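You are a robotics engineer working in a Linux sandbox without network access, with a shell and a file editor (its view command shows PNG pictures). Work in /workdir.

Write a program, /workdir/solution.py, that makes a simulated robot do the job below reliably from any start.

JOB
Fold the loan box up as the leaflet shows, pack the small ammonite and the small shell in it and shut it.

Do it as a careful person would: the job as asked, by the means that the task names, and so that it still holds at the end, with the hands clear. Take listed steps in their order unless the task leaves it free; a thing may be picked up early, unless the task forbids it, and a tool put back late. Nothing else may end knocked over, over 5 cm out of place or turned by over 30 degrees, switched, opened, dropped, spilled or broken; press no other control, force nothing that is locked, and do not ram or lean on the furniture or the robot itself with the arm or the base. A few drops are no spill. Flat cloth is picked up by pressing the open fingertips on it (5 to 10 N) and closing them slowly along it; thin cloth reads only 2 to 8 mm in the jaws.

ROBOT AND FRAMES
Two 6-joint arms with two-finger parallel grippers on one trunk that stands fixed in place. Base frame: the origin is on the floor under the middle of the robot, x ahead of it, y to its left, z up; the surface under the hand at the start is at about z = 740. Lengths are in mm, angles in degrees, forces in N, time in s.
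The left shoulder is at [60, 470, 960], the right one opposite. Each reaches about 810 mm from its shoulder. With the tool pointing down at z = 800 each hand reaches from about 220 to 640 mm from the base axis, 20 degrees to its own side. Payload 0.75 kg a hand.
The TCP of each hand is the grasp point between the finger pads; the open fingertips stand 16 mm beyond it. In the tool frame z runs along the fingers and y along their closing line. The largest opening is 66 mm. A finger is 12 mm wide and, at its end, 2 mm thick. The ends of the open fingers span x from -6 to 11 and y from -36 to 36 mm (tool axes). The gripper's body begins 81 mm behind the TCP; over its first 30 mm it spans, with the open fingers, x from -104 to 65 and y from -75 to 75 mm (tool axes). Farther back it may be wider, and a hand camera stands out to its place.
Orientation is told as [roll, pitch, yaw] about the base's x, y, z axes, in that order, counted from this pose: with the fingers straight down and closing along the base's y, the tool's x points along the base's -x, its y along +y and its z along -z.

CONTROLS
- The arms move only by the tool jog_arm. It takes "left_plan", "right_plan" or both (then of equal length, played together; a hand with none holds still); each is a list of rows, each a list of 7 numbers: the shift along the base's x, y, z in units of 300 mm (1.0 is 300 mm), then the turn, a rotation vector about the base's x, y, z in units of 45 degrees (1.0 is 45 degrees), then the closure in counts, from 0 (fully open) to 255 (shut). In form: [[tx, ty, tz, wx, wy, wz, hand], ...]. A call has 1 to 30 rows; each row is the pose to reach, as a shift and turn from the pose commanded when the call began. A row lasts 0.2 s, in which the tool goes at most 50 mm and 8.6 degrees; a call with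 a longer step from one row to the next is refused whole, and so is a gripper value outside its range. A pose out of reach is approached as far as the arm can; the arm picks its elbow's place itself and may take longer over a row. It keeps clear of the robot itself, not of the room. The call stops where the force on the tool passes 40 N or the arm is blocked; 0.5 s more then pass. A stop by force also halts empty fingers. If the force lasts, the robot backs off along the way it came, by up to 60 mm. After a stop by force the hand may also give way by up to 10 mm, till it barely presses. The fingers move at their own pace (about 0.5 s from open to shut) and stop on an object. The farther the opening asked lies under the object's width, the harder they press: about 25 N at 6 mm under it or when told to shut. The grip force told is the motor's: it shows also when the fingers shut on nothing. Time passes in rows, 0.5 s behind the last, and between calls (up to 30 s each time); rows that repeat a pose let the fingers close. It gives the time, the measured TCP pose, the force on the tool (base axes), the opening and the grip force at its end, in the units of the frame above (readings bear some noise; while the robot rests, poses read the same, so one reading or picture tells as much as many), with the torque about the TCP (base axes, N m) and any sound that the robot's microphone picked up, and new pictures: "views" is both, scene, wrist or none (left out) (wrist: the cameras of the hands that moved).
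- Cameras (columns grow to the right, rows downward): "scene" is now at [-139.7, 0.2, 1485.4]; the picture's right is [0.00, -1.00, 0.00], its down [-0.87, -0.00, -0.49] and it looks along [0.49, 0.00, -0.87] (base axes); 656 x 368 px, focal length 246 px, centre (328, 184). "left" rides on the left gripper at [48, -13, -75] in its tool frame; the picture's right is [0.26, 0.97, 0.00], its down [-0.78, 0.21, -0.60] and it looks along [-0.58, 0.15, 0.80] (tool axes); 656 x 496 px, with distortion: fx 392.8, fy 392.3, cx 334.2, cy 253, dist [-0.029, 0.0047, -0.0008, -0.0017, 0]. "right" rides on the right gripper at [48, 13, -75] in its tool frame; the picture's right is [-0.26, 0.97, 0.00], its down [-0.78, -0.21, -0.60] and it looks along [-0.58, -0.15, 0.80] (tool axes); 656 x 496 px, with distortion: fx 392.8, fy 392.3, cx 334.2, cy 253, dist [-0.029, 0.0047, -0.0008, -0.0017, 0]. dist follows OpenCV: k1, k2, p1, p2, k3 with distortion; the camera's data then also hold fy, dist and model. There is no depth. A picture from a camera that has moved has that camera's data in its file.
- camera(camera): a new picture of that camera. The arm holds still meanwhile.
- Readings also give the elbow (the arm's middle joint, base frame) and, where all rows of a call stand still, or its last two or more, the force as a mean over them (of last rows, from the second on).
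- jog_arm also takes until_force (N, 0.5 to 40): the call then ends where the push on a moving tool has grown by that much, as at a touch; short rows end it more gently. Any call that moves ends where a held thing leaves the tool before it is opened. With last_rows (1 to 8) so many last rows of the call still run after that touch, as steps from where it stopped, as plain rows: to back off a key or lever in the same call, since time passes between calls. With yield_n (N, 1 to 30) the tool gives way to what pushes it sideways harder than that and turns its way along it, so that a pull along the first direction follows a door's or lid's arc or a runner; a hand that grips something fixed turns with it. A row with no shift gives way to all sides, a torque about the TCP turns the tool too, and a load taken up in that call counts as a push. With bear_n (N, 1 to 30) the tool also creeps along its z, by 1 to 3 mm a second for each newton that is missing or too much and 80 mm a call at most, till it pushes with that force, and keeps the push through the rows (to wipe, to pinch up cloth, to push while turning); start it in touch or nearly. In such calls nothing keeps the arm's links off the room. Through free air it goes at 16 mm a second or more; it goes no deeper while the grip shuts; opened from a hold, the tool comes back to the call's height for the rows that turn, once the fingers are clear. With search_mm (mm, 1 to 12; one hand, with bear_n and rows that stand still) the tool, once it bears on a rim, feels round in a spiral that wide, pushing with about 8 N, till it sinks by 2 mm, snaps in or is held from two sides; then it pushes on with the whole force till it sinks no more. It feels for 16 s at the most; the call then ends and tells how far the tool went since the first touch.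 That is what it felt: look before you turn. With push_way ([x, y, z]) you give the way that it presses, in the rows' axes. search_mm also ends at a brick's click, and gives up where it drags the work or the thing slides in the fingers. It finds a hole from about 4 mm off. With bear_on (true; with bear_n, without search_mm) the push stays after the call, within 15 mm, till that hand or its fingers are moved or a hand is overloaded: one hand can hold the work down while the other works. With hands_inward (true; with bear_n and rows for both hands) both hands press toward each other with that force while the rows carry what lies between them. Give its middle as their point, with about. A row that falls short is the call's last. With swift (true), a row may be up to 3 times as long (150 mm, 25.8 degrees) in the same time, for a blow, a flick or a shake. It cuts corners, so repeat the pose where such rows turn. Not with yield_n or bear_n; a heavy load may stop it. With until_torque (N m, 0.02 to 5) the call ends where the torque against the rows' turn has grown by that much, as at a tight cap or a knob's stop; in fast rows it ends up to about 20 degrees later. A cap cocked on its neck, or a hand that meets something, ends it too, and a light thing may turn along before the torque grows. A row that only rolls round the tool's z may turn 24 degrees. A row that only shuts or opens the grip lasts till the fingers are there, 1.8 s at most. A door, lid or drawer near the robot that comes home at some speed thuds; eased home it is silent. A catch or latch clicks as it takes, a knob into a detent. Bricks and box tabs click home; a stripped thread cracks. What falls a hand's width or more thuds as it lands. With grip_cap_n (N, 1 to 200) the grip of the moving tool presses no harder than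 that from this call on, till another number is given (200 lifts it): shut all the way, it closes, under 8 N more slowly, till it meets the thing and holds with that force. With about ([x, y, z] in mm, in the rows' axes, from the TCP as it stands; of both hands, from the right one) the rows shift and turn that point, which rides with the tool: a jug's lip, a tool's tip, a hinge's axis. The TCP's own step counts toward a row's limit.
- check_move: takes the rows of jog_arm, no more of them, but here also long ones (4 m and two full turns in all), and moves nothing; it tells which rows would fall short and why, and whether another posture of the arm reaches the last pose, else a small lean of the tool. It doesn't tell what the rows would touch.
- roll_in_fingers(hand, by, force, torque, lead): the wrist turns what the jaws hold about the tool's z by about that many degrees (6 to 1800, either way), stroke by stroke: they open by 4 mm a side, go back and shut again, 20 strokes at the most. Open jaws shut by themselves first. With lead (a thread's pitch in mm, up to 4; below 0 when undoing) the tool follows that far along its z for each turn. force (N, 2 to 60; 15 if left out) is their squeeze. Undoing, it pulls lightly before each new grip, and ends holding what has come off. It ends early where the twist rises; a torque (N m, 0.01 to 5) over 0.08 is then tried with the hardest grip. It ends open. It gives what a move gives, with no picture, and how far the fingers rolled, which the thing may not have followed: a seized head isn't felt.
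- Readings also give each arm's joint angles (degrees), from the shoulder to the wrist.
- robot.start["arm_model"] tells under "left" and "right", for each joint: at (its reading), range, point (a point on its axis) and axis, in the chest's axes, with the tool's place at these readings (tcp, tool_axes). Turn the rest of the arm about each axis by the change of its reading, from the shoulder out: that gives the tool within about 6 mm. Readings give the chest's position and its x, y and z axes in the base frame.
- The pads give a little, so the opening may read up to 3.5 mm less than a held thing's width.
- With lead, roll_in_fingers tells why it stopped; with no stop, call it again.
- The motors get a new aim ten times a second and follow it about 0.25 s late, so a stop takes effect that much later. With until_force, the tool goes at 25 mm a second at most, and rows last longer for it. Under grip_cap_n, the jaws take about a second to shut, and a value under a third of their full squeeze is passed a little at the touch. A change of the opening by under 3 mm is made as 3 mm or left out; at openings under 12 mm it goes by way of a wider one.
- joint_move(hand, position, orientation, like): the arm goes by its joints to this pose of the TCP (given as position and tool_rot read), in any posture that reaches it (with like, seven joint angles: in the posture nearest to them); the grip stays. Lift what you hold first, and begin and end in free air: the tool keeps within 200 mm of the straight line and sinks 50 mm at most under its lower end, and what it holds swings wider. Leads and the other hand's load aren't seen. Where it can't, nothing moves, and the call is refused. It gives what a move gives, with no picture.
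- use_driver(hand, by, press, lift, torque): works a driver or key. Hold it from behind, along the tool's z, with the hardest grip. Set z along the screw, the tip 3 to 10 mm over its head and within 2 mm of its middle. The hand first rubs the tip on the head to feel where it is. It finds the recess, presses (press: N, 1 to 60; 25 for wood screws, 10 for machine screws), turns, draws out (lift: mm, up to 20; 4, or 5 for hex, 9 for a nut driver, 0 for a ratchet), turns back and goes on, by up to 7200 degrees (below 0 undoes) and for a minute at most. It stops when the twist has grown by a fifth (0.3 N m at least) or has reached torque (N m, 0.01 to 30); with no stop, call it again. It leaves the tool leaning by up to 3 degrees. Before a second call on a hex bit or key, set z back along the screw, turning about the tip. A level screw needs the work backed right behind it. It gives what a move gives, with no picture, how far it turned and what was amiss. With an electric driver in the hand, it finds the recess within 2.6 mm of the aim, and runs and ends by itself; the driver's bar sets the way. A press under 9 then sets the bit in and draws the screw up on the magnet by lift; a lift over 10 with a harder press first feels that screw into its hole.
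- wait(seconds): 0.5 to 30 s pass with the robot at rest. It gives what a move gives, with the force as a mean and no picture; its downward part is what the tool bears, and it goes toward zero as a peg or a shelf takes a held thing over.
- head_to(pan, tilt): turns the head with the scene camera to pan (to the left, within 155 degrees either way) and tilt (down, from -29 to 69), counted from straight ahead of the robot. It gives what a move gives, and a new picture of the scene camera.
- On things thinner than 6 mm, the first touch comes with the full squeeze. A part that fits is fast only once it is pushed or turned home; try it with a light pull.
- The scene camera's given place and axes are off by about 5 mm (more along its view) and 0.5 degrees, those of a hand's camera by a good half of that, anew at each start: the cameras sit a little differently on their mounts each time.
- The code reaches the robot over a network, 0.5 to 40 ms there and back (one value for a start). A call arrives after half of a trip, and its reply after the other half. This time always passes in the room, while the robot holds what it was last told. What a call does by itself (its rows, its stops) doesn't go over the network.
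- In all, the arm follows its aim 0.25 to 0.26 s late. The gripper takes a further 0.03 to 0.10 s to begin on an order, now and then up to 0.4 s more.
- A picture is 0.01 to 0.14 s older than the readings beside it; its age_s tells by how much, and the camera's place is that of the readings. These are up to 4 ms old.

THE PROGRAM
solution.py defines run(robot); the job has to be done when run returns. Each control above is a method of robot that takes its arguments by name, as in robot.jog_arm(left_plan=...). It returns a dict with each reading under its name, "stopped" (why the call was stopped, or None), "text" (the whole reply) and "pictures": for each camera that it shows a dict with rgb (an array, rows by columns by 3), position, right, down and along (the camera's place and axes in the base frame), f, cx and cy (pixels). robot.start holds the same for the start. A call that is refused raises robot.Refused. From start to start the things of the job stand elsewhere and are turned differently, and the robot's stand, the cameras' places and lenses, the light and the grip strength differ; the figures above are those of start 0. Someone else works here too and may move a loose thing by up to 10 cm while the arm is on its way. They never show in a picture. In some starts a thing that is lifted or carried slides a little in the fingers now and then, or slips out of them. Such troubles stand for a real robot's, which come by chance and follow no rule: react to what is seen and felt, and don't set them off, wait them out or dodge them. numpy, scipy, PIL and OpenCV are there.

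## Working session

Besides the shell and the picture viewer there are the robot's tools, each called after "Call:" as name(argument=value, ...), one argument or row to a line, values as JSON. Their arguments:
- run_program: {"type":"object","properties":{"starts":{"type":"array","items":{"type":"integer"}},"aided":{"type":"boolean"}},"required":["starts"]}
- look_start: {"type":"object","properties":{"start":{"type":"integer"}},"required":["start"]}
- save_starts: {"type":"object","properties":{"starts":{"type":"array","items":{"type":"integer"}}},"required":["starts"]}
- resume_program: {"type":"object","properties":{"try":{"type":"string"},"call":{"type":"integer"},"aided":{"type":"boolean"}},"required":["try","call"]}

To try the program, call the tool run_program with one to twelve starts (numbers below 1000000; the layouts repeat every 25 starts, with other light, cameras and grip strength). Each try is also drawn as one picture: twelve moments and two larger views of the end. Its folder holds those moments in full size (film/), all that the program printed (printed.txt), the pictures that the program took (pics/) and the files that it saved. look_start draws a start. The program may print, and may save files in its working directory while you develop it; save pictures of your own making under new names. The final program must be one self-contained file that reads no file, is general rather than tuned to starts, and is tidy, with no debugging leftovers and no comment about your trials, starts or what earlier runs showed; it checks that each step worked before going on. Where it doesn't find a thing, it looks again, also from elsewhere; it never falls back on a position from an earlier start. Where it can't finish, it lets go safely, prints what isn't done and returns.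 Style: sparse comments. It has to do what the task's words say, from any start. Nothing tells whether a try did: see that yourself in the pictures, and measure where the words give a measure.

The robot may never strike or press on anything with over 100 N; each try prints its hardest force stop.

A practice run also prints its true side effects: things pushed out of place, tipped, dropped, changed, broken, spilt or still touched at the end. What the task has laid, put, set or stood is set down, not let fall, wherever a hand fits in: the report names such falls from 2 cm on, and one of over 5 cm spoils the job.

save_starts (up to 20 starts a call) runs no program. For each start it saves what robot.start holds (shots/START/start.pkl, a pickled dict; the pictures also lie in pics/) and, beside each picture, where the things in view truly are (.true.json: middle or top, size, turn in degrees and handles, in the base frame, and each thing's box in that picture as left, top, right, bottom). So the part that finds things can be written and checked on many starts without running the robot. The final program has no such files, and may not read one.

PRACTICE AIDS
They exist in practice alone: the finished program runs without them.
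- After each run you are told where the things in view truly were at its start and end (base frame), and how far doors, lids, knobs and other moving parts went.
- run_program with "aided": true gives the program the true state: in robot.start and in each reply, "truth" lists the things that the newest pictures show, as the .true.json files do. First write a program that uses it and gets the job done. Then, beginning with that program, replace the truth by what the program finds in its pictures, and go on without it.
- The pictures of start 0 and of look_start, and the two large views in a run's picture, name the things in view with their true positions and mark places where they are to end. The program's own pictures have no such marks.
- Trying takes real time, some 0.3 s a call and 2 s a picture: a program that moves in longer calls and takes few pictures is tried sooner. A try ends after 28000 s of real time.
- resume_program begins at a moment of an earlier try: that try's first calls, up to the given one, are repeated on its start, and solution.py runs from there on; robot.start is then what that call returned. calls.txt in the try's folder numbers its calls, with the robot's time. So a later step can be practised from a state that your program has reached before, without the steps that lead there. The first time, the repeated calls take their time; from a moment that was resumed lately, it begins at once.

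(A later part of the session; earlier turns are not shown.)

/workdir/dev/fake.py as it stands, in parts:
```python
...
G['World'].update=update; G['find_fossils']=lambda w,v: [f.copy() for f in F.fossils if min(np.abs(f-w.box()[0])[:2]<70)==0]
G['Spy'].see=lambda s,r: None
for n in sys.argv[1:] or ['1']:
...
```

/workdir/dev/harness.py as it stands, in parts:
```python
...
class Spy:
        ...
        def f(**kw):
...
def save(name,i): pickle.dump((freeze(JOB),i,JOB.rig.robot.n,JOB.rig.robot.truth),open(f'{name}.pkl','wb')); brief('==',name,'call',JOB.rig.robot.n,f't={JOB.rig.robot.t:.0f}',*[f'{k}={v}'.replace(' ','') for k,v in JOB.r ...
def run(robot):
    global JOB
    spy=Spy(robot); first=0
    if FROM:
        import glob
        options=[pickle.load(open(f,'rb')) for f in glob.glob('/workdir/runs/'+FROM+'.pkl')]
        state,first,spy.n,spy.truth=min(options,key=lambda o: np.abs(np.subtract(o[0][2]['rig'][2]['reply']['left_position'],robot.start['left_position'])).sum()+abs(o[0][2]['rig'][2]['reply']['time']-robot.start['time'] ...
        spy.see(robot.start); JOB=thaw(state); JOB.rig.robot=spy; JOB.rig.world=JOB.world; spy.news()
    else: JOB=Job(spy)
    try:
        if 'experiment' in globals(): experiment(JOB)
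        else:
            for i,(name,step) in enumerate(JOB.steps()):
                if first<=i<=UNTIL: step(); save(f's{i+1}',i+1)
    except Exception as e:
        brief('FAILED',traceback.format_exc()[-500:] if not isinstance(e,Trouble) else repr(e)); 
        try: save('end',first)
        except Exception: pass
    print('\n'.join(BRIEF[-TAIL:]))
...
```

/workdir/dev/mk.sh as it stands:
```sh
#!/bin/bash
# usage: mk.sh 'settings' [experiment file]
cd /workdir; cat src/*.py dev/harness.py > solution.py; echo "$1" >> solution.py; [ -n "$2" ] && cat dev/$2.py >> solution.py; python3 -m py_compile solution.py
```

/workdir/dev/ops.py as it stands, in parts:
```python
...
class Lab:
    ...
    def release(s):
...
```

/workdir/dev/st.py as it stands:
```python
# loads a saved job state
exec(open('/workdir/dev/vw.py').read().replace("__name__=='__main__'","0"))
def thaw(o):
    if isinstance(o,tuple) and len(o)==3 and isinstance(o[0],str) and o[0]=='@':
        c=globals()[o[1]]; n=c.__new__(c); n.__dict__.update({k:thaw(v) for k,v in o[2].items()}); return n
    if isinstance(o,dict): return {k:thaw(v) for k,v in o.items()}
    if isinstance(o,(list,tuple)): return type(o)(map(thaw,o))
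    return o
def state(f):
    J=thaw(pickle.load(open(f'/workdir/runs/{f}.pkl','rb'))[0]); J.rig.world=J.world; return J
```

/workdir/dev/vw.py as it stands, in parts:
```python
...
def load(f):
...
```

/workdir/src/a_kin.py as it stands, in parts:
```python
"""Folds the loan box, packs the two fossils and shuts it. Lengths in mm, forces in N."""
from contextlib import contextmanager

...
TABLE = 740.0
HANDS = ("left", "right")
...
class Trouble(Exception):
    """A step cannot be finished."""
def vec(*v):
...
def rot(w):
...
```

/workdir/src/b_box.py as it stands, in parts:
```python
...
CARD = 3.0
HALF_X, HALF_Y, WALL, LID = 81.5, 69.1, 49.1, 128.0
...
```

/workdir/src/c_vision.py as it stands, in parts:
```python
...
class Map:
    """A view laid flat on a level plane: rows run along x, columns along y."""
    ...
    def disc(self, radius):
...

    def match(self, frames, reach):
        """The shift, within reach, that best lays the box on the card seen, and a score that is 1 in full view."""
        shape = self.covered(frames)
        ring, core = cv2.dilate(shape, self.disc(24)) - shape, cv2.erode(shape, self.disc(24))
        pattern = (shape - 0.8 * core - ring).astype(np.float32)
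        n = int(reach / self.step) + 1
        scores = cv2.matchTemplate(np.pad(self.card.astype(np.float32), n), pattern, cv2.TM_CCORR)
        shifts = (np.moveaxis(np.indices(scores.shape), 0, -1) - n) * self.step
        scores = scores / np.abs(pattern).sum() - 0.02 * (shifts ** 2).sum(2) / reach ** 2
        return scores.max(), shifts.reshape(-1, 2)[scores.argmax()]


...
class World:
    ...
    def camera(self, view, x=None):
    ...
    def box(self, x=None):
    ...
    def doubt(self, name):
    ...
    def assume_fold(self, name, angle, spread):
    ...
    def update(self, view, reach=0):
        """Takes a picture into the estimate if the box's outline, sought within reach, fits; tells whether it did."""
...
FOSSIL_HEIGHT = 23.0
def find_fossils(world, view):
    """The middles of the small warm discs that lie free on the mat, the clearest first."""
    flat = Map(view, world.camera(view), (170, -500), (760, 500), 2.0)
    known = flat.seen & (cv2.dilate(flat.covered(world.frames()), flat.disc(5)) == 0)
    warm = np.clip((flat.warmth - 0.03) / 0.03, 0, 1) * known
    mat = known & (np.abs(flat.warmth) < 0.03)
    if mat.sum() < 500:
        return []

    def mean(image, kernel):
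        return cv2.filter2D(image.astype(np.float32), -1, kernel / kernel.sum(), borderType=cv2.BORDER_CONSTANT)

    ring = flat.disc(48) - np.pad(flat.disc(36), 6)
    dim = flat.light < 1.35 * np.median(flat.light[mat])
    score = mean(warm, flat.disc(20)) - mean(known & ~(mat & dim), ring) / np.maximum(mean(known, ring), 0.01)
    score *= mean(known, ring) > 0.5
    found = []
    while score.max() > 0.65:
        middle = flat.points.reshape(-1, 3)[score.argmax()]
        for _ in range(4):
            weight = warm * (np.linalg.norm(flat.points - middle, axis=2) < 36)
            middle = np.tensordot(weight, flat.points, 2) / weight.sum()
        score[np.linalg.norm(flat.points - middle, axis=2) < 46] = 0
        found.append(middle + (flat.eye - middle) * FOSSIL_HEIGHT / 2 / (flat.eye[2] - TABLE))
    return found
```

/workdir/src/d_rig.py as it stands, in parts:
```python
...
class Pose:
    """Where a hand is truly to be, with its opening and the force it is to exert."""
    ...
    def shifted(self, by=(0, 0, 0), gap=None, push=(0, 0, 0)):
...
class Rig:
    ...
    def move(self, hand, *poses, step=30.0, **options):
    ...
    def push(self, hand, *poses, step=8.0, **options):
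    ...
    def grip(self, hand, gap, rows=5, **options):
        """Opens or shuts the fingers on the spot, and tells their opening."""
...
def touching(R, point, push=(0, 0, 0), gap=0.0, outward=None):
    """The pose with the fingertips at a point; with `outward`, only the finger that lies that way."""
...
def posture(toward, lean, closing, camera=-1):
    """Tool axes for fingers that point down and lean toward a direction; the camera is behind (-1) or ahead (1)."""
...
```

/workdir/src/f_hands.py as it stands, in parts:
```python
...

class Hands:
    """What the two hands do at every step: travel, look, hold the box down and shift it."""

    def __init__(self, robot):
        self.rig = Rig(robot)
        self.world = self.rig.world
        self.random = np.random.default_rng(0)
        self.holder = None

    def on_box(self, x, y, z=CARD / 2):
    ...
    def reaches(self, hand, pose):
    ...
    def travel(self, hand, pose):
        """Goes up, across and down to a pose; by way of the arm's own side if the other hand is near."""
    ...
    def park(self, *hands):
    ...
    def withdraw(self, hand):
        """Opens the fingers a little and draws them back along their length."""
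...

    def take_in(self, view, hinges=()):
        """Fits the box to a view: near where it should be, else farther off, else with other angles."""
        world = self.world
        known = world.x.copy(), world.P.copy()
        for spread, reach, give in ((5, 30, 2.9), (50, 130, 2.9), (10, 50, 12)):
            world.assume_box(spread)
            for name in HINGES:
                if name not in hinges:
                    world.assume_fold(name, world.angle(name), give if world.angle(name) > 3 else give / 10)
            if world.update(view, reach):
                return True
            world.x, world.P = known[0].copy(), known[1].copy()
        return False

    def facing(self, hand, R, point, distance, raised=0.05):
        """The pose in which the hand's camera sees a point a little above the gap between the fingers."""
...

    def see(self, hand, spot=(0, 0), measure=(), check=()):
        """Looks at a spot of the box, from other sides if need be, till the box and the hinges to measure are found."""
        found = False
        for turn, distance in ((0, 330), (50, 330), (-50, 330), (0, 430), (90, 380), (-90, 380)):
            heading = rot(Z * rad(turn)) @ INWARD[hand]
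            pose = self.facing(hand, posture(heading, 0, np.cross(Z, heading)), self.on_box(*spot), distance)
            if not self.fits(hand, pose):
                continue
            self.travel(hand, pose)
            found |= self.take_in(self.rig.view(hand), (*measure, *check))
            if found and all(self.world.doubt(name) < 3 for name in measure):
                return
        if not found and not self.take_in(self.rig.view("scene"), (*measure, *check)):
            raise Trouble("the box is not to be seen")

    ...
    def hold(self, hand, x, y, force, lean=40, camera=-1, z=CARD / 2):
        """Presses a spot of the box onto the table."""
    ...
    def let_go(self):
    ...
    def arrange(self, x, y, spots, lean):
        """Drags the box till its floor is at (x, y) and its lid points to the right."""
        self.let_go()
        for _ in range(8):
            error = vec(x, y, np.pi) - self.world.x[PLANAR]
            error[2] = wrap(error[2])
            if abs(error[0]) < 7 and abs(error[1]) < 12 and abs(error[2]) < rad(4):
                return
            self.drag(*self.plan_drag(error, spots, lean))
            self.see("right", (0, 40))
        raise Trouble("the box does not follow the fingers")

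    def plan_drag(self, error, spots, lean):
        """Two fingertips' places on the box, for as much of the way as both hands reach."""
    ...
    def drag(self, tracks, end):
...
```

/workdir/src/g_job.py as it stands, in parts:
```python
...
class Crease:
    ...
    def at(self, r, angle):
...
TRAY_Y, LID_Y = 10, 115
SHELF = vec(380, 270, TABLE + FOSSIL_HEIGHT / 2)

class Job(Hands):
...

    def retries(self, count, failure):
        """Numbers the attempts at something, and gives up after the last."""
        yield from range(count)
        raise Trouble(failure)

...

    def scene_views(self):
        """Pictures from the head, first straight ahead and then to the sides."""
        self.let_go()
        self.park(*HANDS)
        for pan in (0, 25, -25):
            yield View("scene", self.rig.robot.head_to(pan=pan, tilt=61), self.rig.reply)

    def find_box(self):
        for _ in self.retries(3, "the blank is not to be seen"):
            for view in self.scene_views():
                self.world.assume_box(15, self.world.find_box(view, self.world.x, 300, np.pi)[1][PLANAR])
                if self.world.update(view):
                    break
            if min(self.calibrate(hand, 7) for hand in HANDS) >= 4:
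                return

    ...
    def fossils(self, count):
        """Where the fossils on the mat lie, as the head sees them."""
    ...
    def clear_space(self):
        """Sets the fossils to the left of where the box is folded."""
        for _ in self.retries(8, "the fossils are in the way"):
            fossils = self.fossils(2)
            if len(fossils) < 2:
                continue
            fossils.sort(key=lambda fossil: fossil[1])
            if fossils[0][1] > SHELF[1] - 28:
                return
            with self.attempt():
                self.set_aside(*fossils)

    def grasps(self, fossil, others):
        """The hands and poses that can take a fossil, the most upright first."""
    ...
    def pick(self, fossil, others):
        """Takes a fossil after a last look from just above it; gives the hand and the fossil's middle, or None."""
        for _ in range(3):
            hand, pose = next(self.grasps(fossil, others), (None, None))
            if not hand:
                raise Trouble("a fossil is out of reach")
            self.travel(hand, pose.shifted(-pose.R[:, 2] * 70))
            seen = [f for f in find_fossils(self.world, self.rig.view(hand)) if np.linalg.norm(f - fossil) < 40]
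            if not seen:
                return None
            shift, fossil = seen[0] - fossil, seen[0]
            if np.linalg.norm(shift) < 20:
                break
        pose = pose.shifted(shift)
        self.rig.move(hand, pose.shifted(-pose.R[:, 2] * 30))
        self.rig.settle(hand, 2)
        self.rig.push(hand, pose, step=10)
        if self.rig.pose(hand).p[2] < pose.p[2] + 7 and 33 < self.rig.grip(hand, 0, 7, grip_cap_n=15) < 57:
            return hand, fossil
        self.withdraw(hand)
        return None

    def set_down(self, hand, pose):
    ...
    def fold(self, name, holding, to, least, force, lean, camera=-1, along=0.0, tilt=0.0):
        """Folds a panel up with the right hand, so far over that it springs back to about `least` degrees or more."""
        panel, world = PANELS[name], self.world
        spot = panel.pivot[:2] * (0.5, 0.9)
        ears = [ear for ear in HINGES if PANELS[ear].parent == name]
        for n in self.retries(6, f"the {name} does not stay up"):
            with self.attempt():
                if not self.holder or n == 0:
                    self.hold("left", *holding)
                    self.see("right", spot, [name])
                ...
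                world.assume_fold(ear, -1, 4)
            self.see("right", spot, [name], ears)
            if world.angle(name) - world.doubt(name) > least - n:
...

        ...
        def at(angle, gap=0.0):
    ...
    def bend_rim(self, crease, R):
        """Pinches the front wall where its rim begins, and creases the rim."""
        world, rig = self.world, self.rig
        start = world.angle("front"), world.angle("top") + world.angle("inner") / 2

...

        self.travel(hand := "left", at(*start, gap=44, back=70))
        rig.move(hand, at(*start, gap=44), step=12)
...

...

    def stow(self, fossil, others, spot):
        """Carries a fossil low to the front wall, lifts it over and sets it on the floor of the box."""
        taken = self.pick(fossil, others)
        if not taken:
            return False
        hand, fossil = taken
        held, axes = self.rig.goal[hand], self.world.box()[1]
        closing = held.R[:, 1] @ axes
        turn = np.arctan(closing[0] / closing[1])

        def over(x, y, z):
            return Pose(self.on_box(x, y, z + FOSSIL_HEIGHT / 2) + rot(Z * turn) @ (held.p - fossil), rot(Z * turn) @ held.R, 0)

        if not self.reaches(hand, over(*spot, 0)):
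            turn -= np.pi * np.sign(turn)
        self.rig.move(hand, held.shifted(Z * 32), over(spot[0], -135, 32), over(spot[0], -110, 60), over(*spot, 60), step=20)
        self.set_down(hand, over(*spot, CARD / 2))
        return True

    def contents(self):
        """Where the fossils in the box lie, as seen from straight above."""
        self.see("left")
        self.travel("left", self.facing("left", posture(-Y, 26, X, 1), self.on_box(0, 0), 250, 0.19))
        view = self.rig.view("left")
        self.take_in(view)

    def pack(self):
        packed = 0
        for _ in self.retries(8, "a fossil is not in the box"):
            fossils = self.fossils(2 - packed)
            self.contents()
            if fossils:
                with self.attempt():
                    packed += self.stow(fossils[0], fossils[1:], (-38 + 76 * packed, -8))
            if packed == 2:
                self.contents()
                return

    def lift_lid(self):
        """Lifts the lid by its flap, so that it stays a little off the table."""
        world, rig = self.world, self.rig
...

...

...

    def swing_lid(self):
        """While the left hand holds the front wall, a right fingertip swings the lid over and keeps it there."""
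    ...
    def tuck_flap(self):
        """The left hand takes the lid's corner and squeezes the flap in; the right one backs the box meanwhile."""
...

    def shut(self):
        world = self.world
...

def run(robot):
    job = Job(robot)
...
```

View /workdir/m.png

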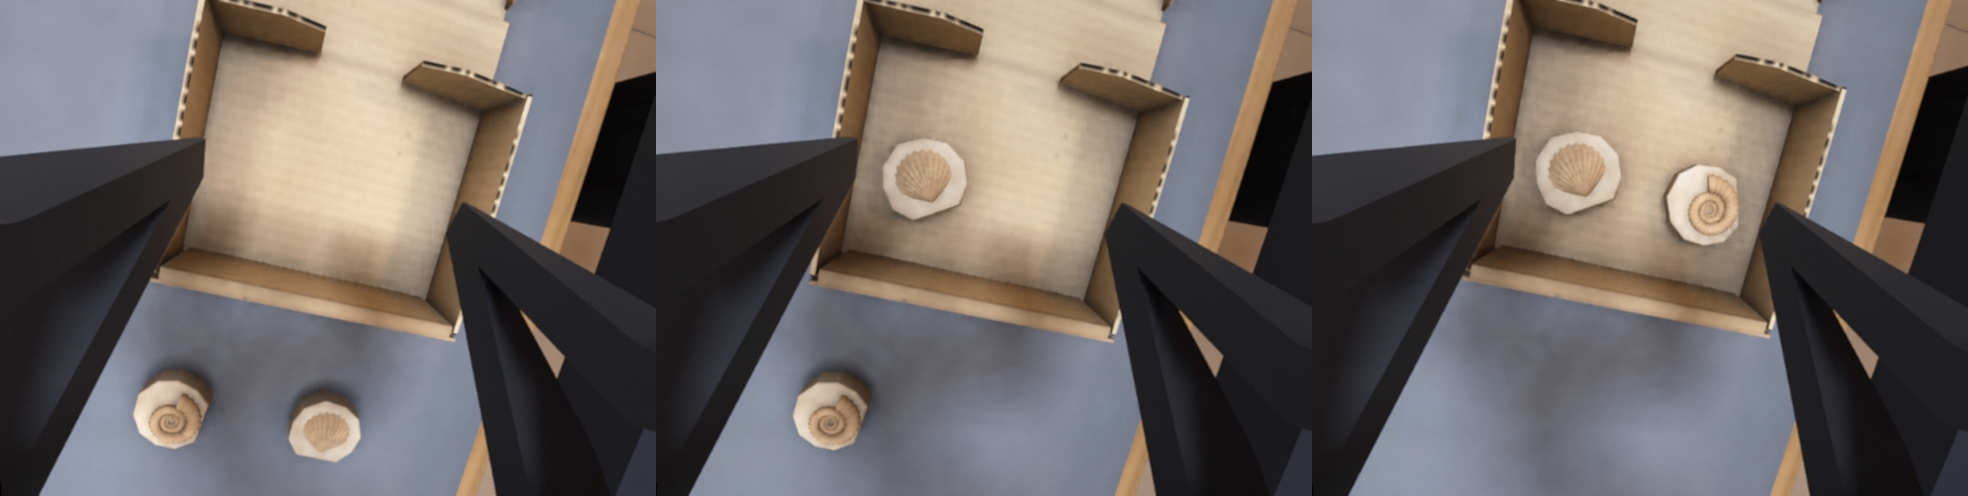

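```bash
cd /workdir && cat > /tmp/t.py <<'E'
exec(open('/workdir/dev/st.py').read())
ims=[]
for n in (425,443,458):
    v,w,reach,t,rgb=load(f'runs/050_start1/view{n}_30.pkl'); w.update(v,reach)
    o,B=w.box(); flat=Map(v,w.camera(v),o[:2]-100,o[:2]+100,1.0,TABLE+CARD+FOSSIL_HEIGHT-4)
    L=np.log(np.maximum(flat.light,1))
    dog=np.abs(cv2.GaussianBlur(L,(0,0),0.5)-cv2.GaussianBlur(L,(0,0),2.0))
    gw=np.abs(flat.warmth-cv2.GaussianBlur(flat.warmth,(0,0),4.0))
    loc=(flat.points-o)@B; inside=(np.abs(loc[...,0])<68)&(loc[...,1]>-52)&(loc[...,1]<55)&flat.seen
    print(np.percentile(dog[inside],[10,50,75,90,99]).round(4).tolist(),np.percentile(gw[inside],[10,50,75,90,99]).round(4).tolist(),t.get('shell'),t.get('ammonite'))
    ims.append(np.vstack([np.clip(flat.light/3,0,255),np.clip(dog*4000,0,255)*(0.4+0.6*inside),np.clip(gw*12000,0,255)*(0.4+0.6*inside)]))
cv2.imwrite('m.png',cv2.resize(np.hstack(ims),None,fx=1.6,fy=1.6))
E
python3 /tmp/t.py
```

```text
[0.0008, 0.0046, 0.0078, 0.0121, 0.0344] [0.0002, 0.0009, 0.0016, 0.0027, 0.0108] (317, 270, 751) (420, 272, 751)
[0.0011, 0.0059, 0.0114, 0.031, 0.0997] [0.0002, 0.0012, 0.003, 0.0093, 0.024] (389, 112, 754) (420, 272, 751)
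[0.0015, 0.0089, 0.0242, 0.0564, 0.1596] [0.0003, 0.0019, 0.0067, 0.0158, 0.0286] (389, 112, 754) (314, 116, 754)[ WARN:0@0.916] global loadsave.cpp:1063 imwrite_ Unsupported depth image for selected encoder is fallbacked to CV_8U.
```

View /workdir/m.png

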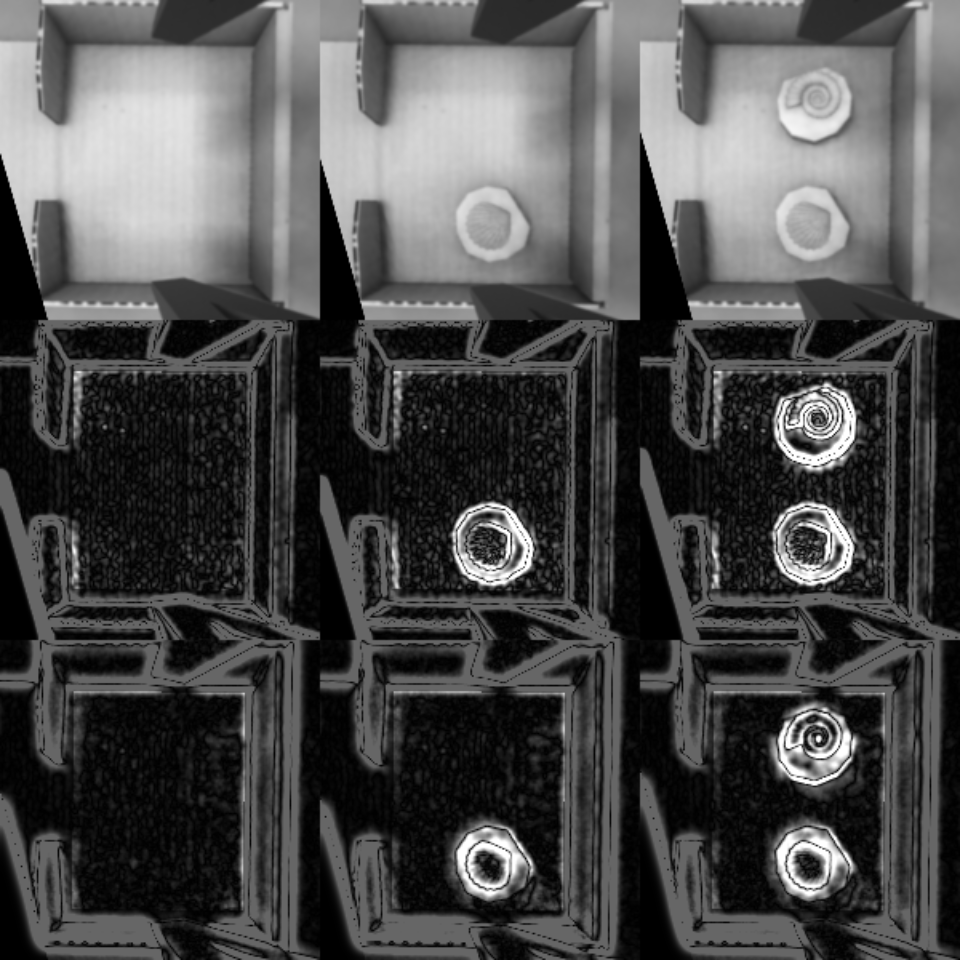

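```bash
cd /workdir && python3 - <<'E'
import re
p='src/c_vision.py'; s=open(p).read()
s=s.replace('''    def match(self, frames, reach):''','''    def mean(self, image, kernel):
        return cv2.filter2D(image.astype(np.float32), -1, kernel / kernel.sum(), borderType=cv2.BORDER_CONSTANT)

    def blobs(self, score, least, weights, radius):
        """The middles of the weights round the peaks of a score, the highest first."""
        while score.max() > least:
            middle = peak = self.points.reshape(-1, 3)[score.argmax()]
            for _ in range(4):
                near = weights * (np.linalg.norm(self.points - middle, axis=2) < radius)
                middle = np.tensordot(near, self.points, 2) / near.sum()
            score = score * (np.linalg.norm(self.points - middle, axis=2) > radius + 10)
            score = score * (np.linalg.norm(self.points - peak, axis=2) > 10)
            yield middle

    def match(self, frames, reach):''')
i=s.index('    def mean(image, kernel):')
s=s[:i].rstrip()+'''
    ring = flat.disc(48) - np.pad(flat.disc(36), 6)
    dim = flat.light < 1.35 * np.median(flat.light[mat])
    around = flat.mean(known, ring)
    score = flat.mean(warm, flat.disc(20)) - flat.mean(known & ~(mat & dim), ring) / np.maximum(around, 0.01)
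    return [middle + (flat.eye - middle) * FOSSIL_HEIGHT / 2 / (flat.eye[2] - TABLE)
            for middle in flat.blobs(score * (around > 0.5), 0.65, warm, 36)]


def find_packed(world, view):
    """The middles of the fossils in the box, whose relief stands out from its plain floor."""
    origin, axes = world.box()
    flat = Map(view, world.camera(view), origin[:2] - 100, origin[:2] + 100, 1.0, TABLE + FOSSIL_HEIGHT)
    floor = flat.seen & (np.abs((flat.points - origin) @ axes - 2 * Y)[..., :2] < (64, 50)).all(2)
    contrast = np.abs(flat.warmth - cv2.GaussianBlur(flat.warmth, (0, 0), 4))
    relief = floor & (contrast > max(0.006, 10 * np.percentile(contrast[floor], 20))) if floor.any() else floor
    return [middle - Z * (FOSSIL_HEIGHT / 2 - CARD) for middle in flat.blobs(flat.mean(relief, flat.disc(23)), 0.22, relief, 29)]
'''
open(p,'w').write(s)
E
cat > /tmp/t.py <<'E'
exec(open('/workdir/dev/st.py').read())
for n in (425,443,458):
    v,w,reach,t,rgb=load(f'runs/050_start1/view{n}_30.pkl'); w.update(v,reach); o,B=w.box()
    old=Map.blobs
    def spy(s,score,*a): print('max score',score.max()); return old(s,score,*a)
    Map.blobs=spy
    print(np.round([(f-o)@B for f in find_packed(w,v)],1), np.round(find_fossils(w,v))); Map.blobs=old
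E
cat dev/lib.py; python3 /tmp/t.py
```

```text
import glob,pickle,time,json,os,sys
for f in sorted(glob.glob('/workdir/src/*.py')): exec(compile(open(f).read(),f,'exec'))
np.set_printoptions(precision=2,suppress=True,linewidth=200)
TRUE=np.load('/workdir/dev/truepose.npy')
max score 0.004115226
max score 1.0
[] [[317. 275. 751.]
 [418. 277. 752.]]
max score 0.80658436
max score 1.0
[[-37.3  -6.7  13. ]] [[418. 277. 751.]]
max score 0.8089359
max score 0.3634738
[[-37.2  -6.7  13. ]
 [ 32.4  -7.3  13. ]] []
```

```bash
cd /workdir && python3 - <<'E'
p='src/g_job.py'; s=open(p).read()
a=s.index('    def stow(self'); b=s.index('    def lift_lid(self')
s=s[:a]+'''    def stow(self, fossil, others, spot):
        """Carries a fossil low to the front wall, lifts it over and sets it on the floor of the box."""
        taken = self.pick(fossil, others)
        if not taken:
            return
        hand, fossil = taken
        held, axes = self.rig.goal[hand], self.world.box()[1]
        closing = held.R[:, 1] @ axes
        turn = np.arctan(closing[0] / closing[1])

        def over(y, z):
            middle = self.on_box(spot[0], y, z + FOSSIL_HEIGHT / 2)
            return Pose(middle + rot(Z * turn) @ (held.p - fossil), rot(Z * turn) @ held.R, 0)

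        if not self.reaches(hand, over(spot[1], 0)):
            turn -= np.pi * np.sign(turn)
        self.rig.move(hand, held.shifted(Z * 25), over(-135, 25), over(-108, 60), over(-28, 60), over(spot[1], 35), step=20)
        self.set_down(hand, over(spot[1], CARD / 2))

    def nudge(self, fossil, spot):
        """Slides a fossil over the floor of the box under the fingertips."""
        R, top = posture(-Y, 10, X, 1), Z * FOSSIL_HEIGHT / 2
        a, b = (touching(R, point + top, gap=8) for point in (fossil, self.on_box(*spot, CARD + FOSSIL_HEIGHT / 2)))
        self.travel("left", a.shifted(Z * 10))
        self.rig.push("left", a, *(s.shifted(push=-4 * Z) for s in (a, a, b)), b, b.shifted(Z * 40), step=5)

    def contents(self):
        """Where the fossils in the box lie, as seen from straight above."""
        self.see("left")
        self.travel("left", self.facing("left", posture(-Y, 26, X, 1), self.on_box(0, 0), 250, 0.19))
        view = self.rig.view("left")
        self.take_in(view)
        return find_packed(self.world, view)[:2]

    def pack(self):
        """The fossils are to lie clear of the walls, along which the wings and the flap go down."""
        count = 0
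        for _ in self.retries(10, "a fossil is not in the box"):
            loose = self.fossils(2 - count) if count < 2 else []
            packed = self.contents()
            origin, axes = self.world.box()
            astray = [fossil for fossil in packed if (np.abs((fossil - origin) @ axes)[:2] > (47, 27)).any()]
            if len(packed) == 2 and not astray:
                return
            count, loose = len(packed), astray or loose[:2 - len(packed)]
            if loose:
                others = [fossil for fossil in packed + loose if fossil is not loose[0]]
                spot = max(SEATS, key=lambda spot: min(np.linalg.norm(self.on_box(*spot) - point) for point in
                                                       [*others, 2 * origin - loose[0]]))
                with self.attempt():
                    if astray:
                        self.nudge(loose[0], spot)
                    else:
                        self.stow(loose[0], others, spot)
                        count += 1

'''+s[b:]
s=s.replace('''SHELF = vec(''','''SEATS = (-36, -6), (36, -6)
SHELF = vec(''')
s=s.replace('''and 33 < self.rig.grip(hand, 0, 7, grip_cap_n=15) < 57''','''and 16 < self.rig.grip(hand, 0, 7, grip_cap_n=15) < 57''')
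s=s.replace('''        self.travel(hand := "left", at(*start, gap=44, back=70))''','''        self.travel(hand, at(*start, gap=44, back=70))''')
s=s.replace('''        world, rig = self.world, self.rig
        start = world.angle("front"), world''','''        world, rig, hand = self.world, self.rig, "left"
        start = world.angle("front"), world''')
a=s.index('    def shut(self')
s=s[:a]+'''    def press_lid(self):
        self.hold("left", 0, -45, 10, 25, 1, WALL + CARD)
        self.rig.robot.wait(seconds=8)
        self.let_go()

    def shut(self):
        world = self.world
        for _ in self.retries(6, "the lid does not stay shut"):
            with self.attempt():
                if world.angle("back") < 8:
                    self.lift_lid()
                    continue
                if world.angle("back") > 80 and world.angle("lid") > 74:
                    self.press_lid()
                else:
                    self.swing_lid()
                    self.tuck_flap()
            for name, angle, spread in (("back", 80, 20), ("lid", 80, 20), ("flap", 85, 2)):
                world.assume_fold(name, angle, spread)
            self.see("left", measure=["back", "lid"], enough=85)
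            if world.angle("back") > 84 and world.angle("lid") > 85:
                return
            if world.angle("lid") <= 74:
                world.assume_fold("flap", 54, 6)

    def stand_clear(self):
        with self.attempt():
            self.let_go()
            self.park(*HANDS)


def run(robot):
    job = Job(robot)
    steps = job.steps()
    try:
        while steps:
            steps[0][1]()
            steps.pop(0)
    except (Trouble, robot.Refused) as trouble:
        print(f"Stopped: {trouble}. Not done: " + "; ".join(name for name, _ in steps) + ".")
    with suppress(Trouble, robot.Refused):
        if steps:
            job.release()
        job.park(*HANDS)
'''
a=s.index('    def stand_clear'); b=s.index('def run(robot)')
s=s[:a].rstrip()+'\n\n\n'+s[b:]
a=s.index('    def retries('); b=s.index('    def scene_views')
s=s[:a]+s[b:]
s=s.replace('self.retries(','retries(')
s=s.replace('self.see("right", spot, [name], ears)','self.see("right", spot, [name], ears, least)')
open(p,'w').write(s)

p='src/f_hands.py'; s=open(p).read()
s=s.replace('''class Hands:''','''def retries(count, failure):
    """Numbers the attempts at something, and gives up after the last."""
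    yield from range(count)
    raise Trouble(failure)


class Hands:''')
s=s.replace('''    def take_in(self''','''    def release(self):
        self.holder = None
        for hand in HANDS:
            with suppress(Stopped):
                self.withdraw(hand)

    @contextmanager
    def attempt(self):
        """After a move that the robot ended early, both hands let go."""
        try:
            yield
        except Stopped:
            self.release()

    def take_in(self''')
s=s.replace('measure=(), check=()):','measure=(), check=(), enough=180):')
s=s.replace('''            if found and all(self.world.doubt(name) < 3 for name in measure):''','''            if found and all(world.doubt(name) < max(3, (world.angle(name) - enough) / 2) for name in measure):''')
s=s.replace('''        found = False
        for turn, distance''','''        world, found = self.world, False
        for turn, distance''')
s=s.replace('''        for _ in range(8):
            error = vec(x, y''','''        for _ in retries(9, "the box does not follow the fingers"):
            error = vec(x, y''')
s=s.replace('''            self.drag(*self.plan_drag(error, spots, lean))
            self.see("right", (0, 40))
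        raise Trouble("the box does not follow the fingers")
''','''            with self.attempt():
                self.drag(*self.plan_drag(error, spots, lean))
            self.see("right", (0, 40))
''')
open(p,'w').write(s)
p='src/a_kin.py'; s=open(p).read()
s=s.replace('import contextmanager','import contextmanager, suppress'); open(p,'w').write(s)
p='dev/fake.py'; s=open(p).read()
s=s.replace("G['Spy'].see=","G['find_packed']=lambda w,v: [f.copy() for f in F.fossils if min(np.abs(f-w.box()[0])[:2]<70)==1]\nG['Spy'].see="); open(p,'w').write(s)
p='dev/harness.py'; s=open(p).read()
s=s.replace("save(f's{i+1}',i+1)\n","save(f's{i+1}',i+1)\n            if UNTIL>20: JOB.park(*HANDS)\n"); open(p,'w').write(s)
E
dev/mk.sh 'TRACE={"pry","sweep","insist","pick","set_down","stow","tuck_flap","swing_lid","seat_tabs","turn_ear","bend_rim"}; KEEP=False; TAIL=4'; python3 dev/fake.py 12 1 0 5 2 4 2>&1 | cut -c1-200
```

```text
12 == s10 call 398 t=951
1 == s10 call 387 t=933
0 == s10 call 394 t=978
5 == s10 call 403 t=968
2 == s10 call 400 t=952
4 == s10 call 405 t=967
```

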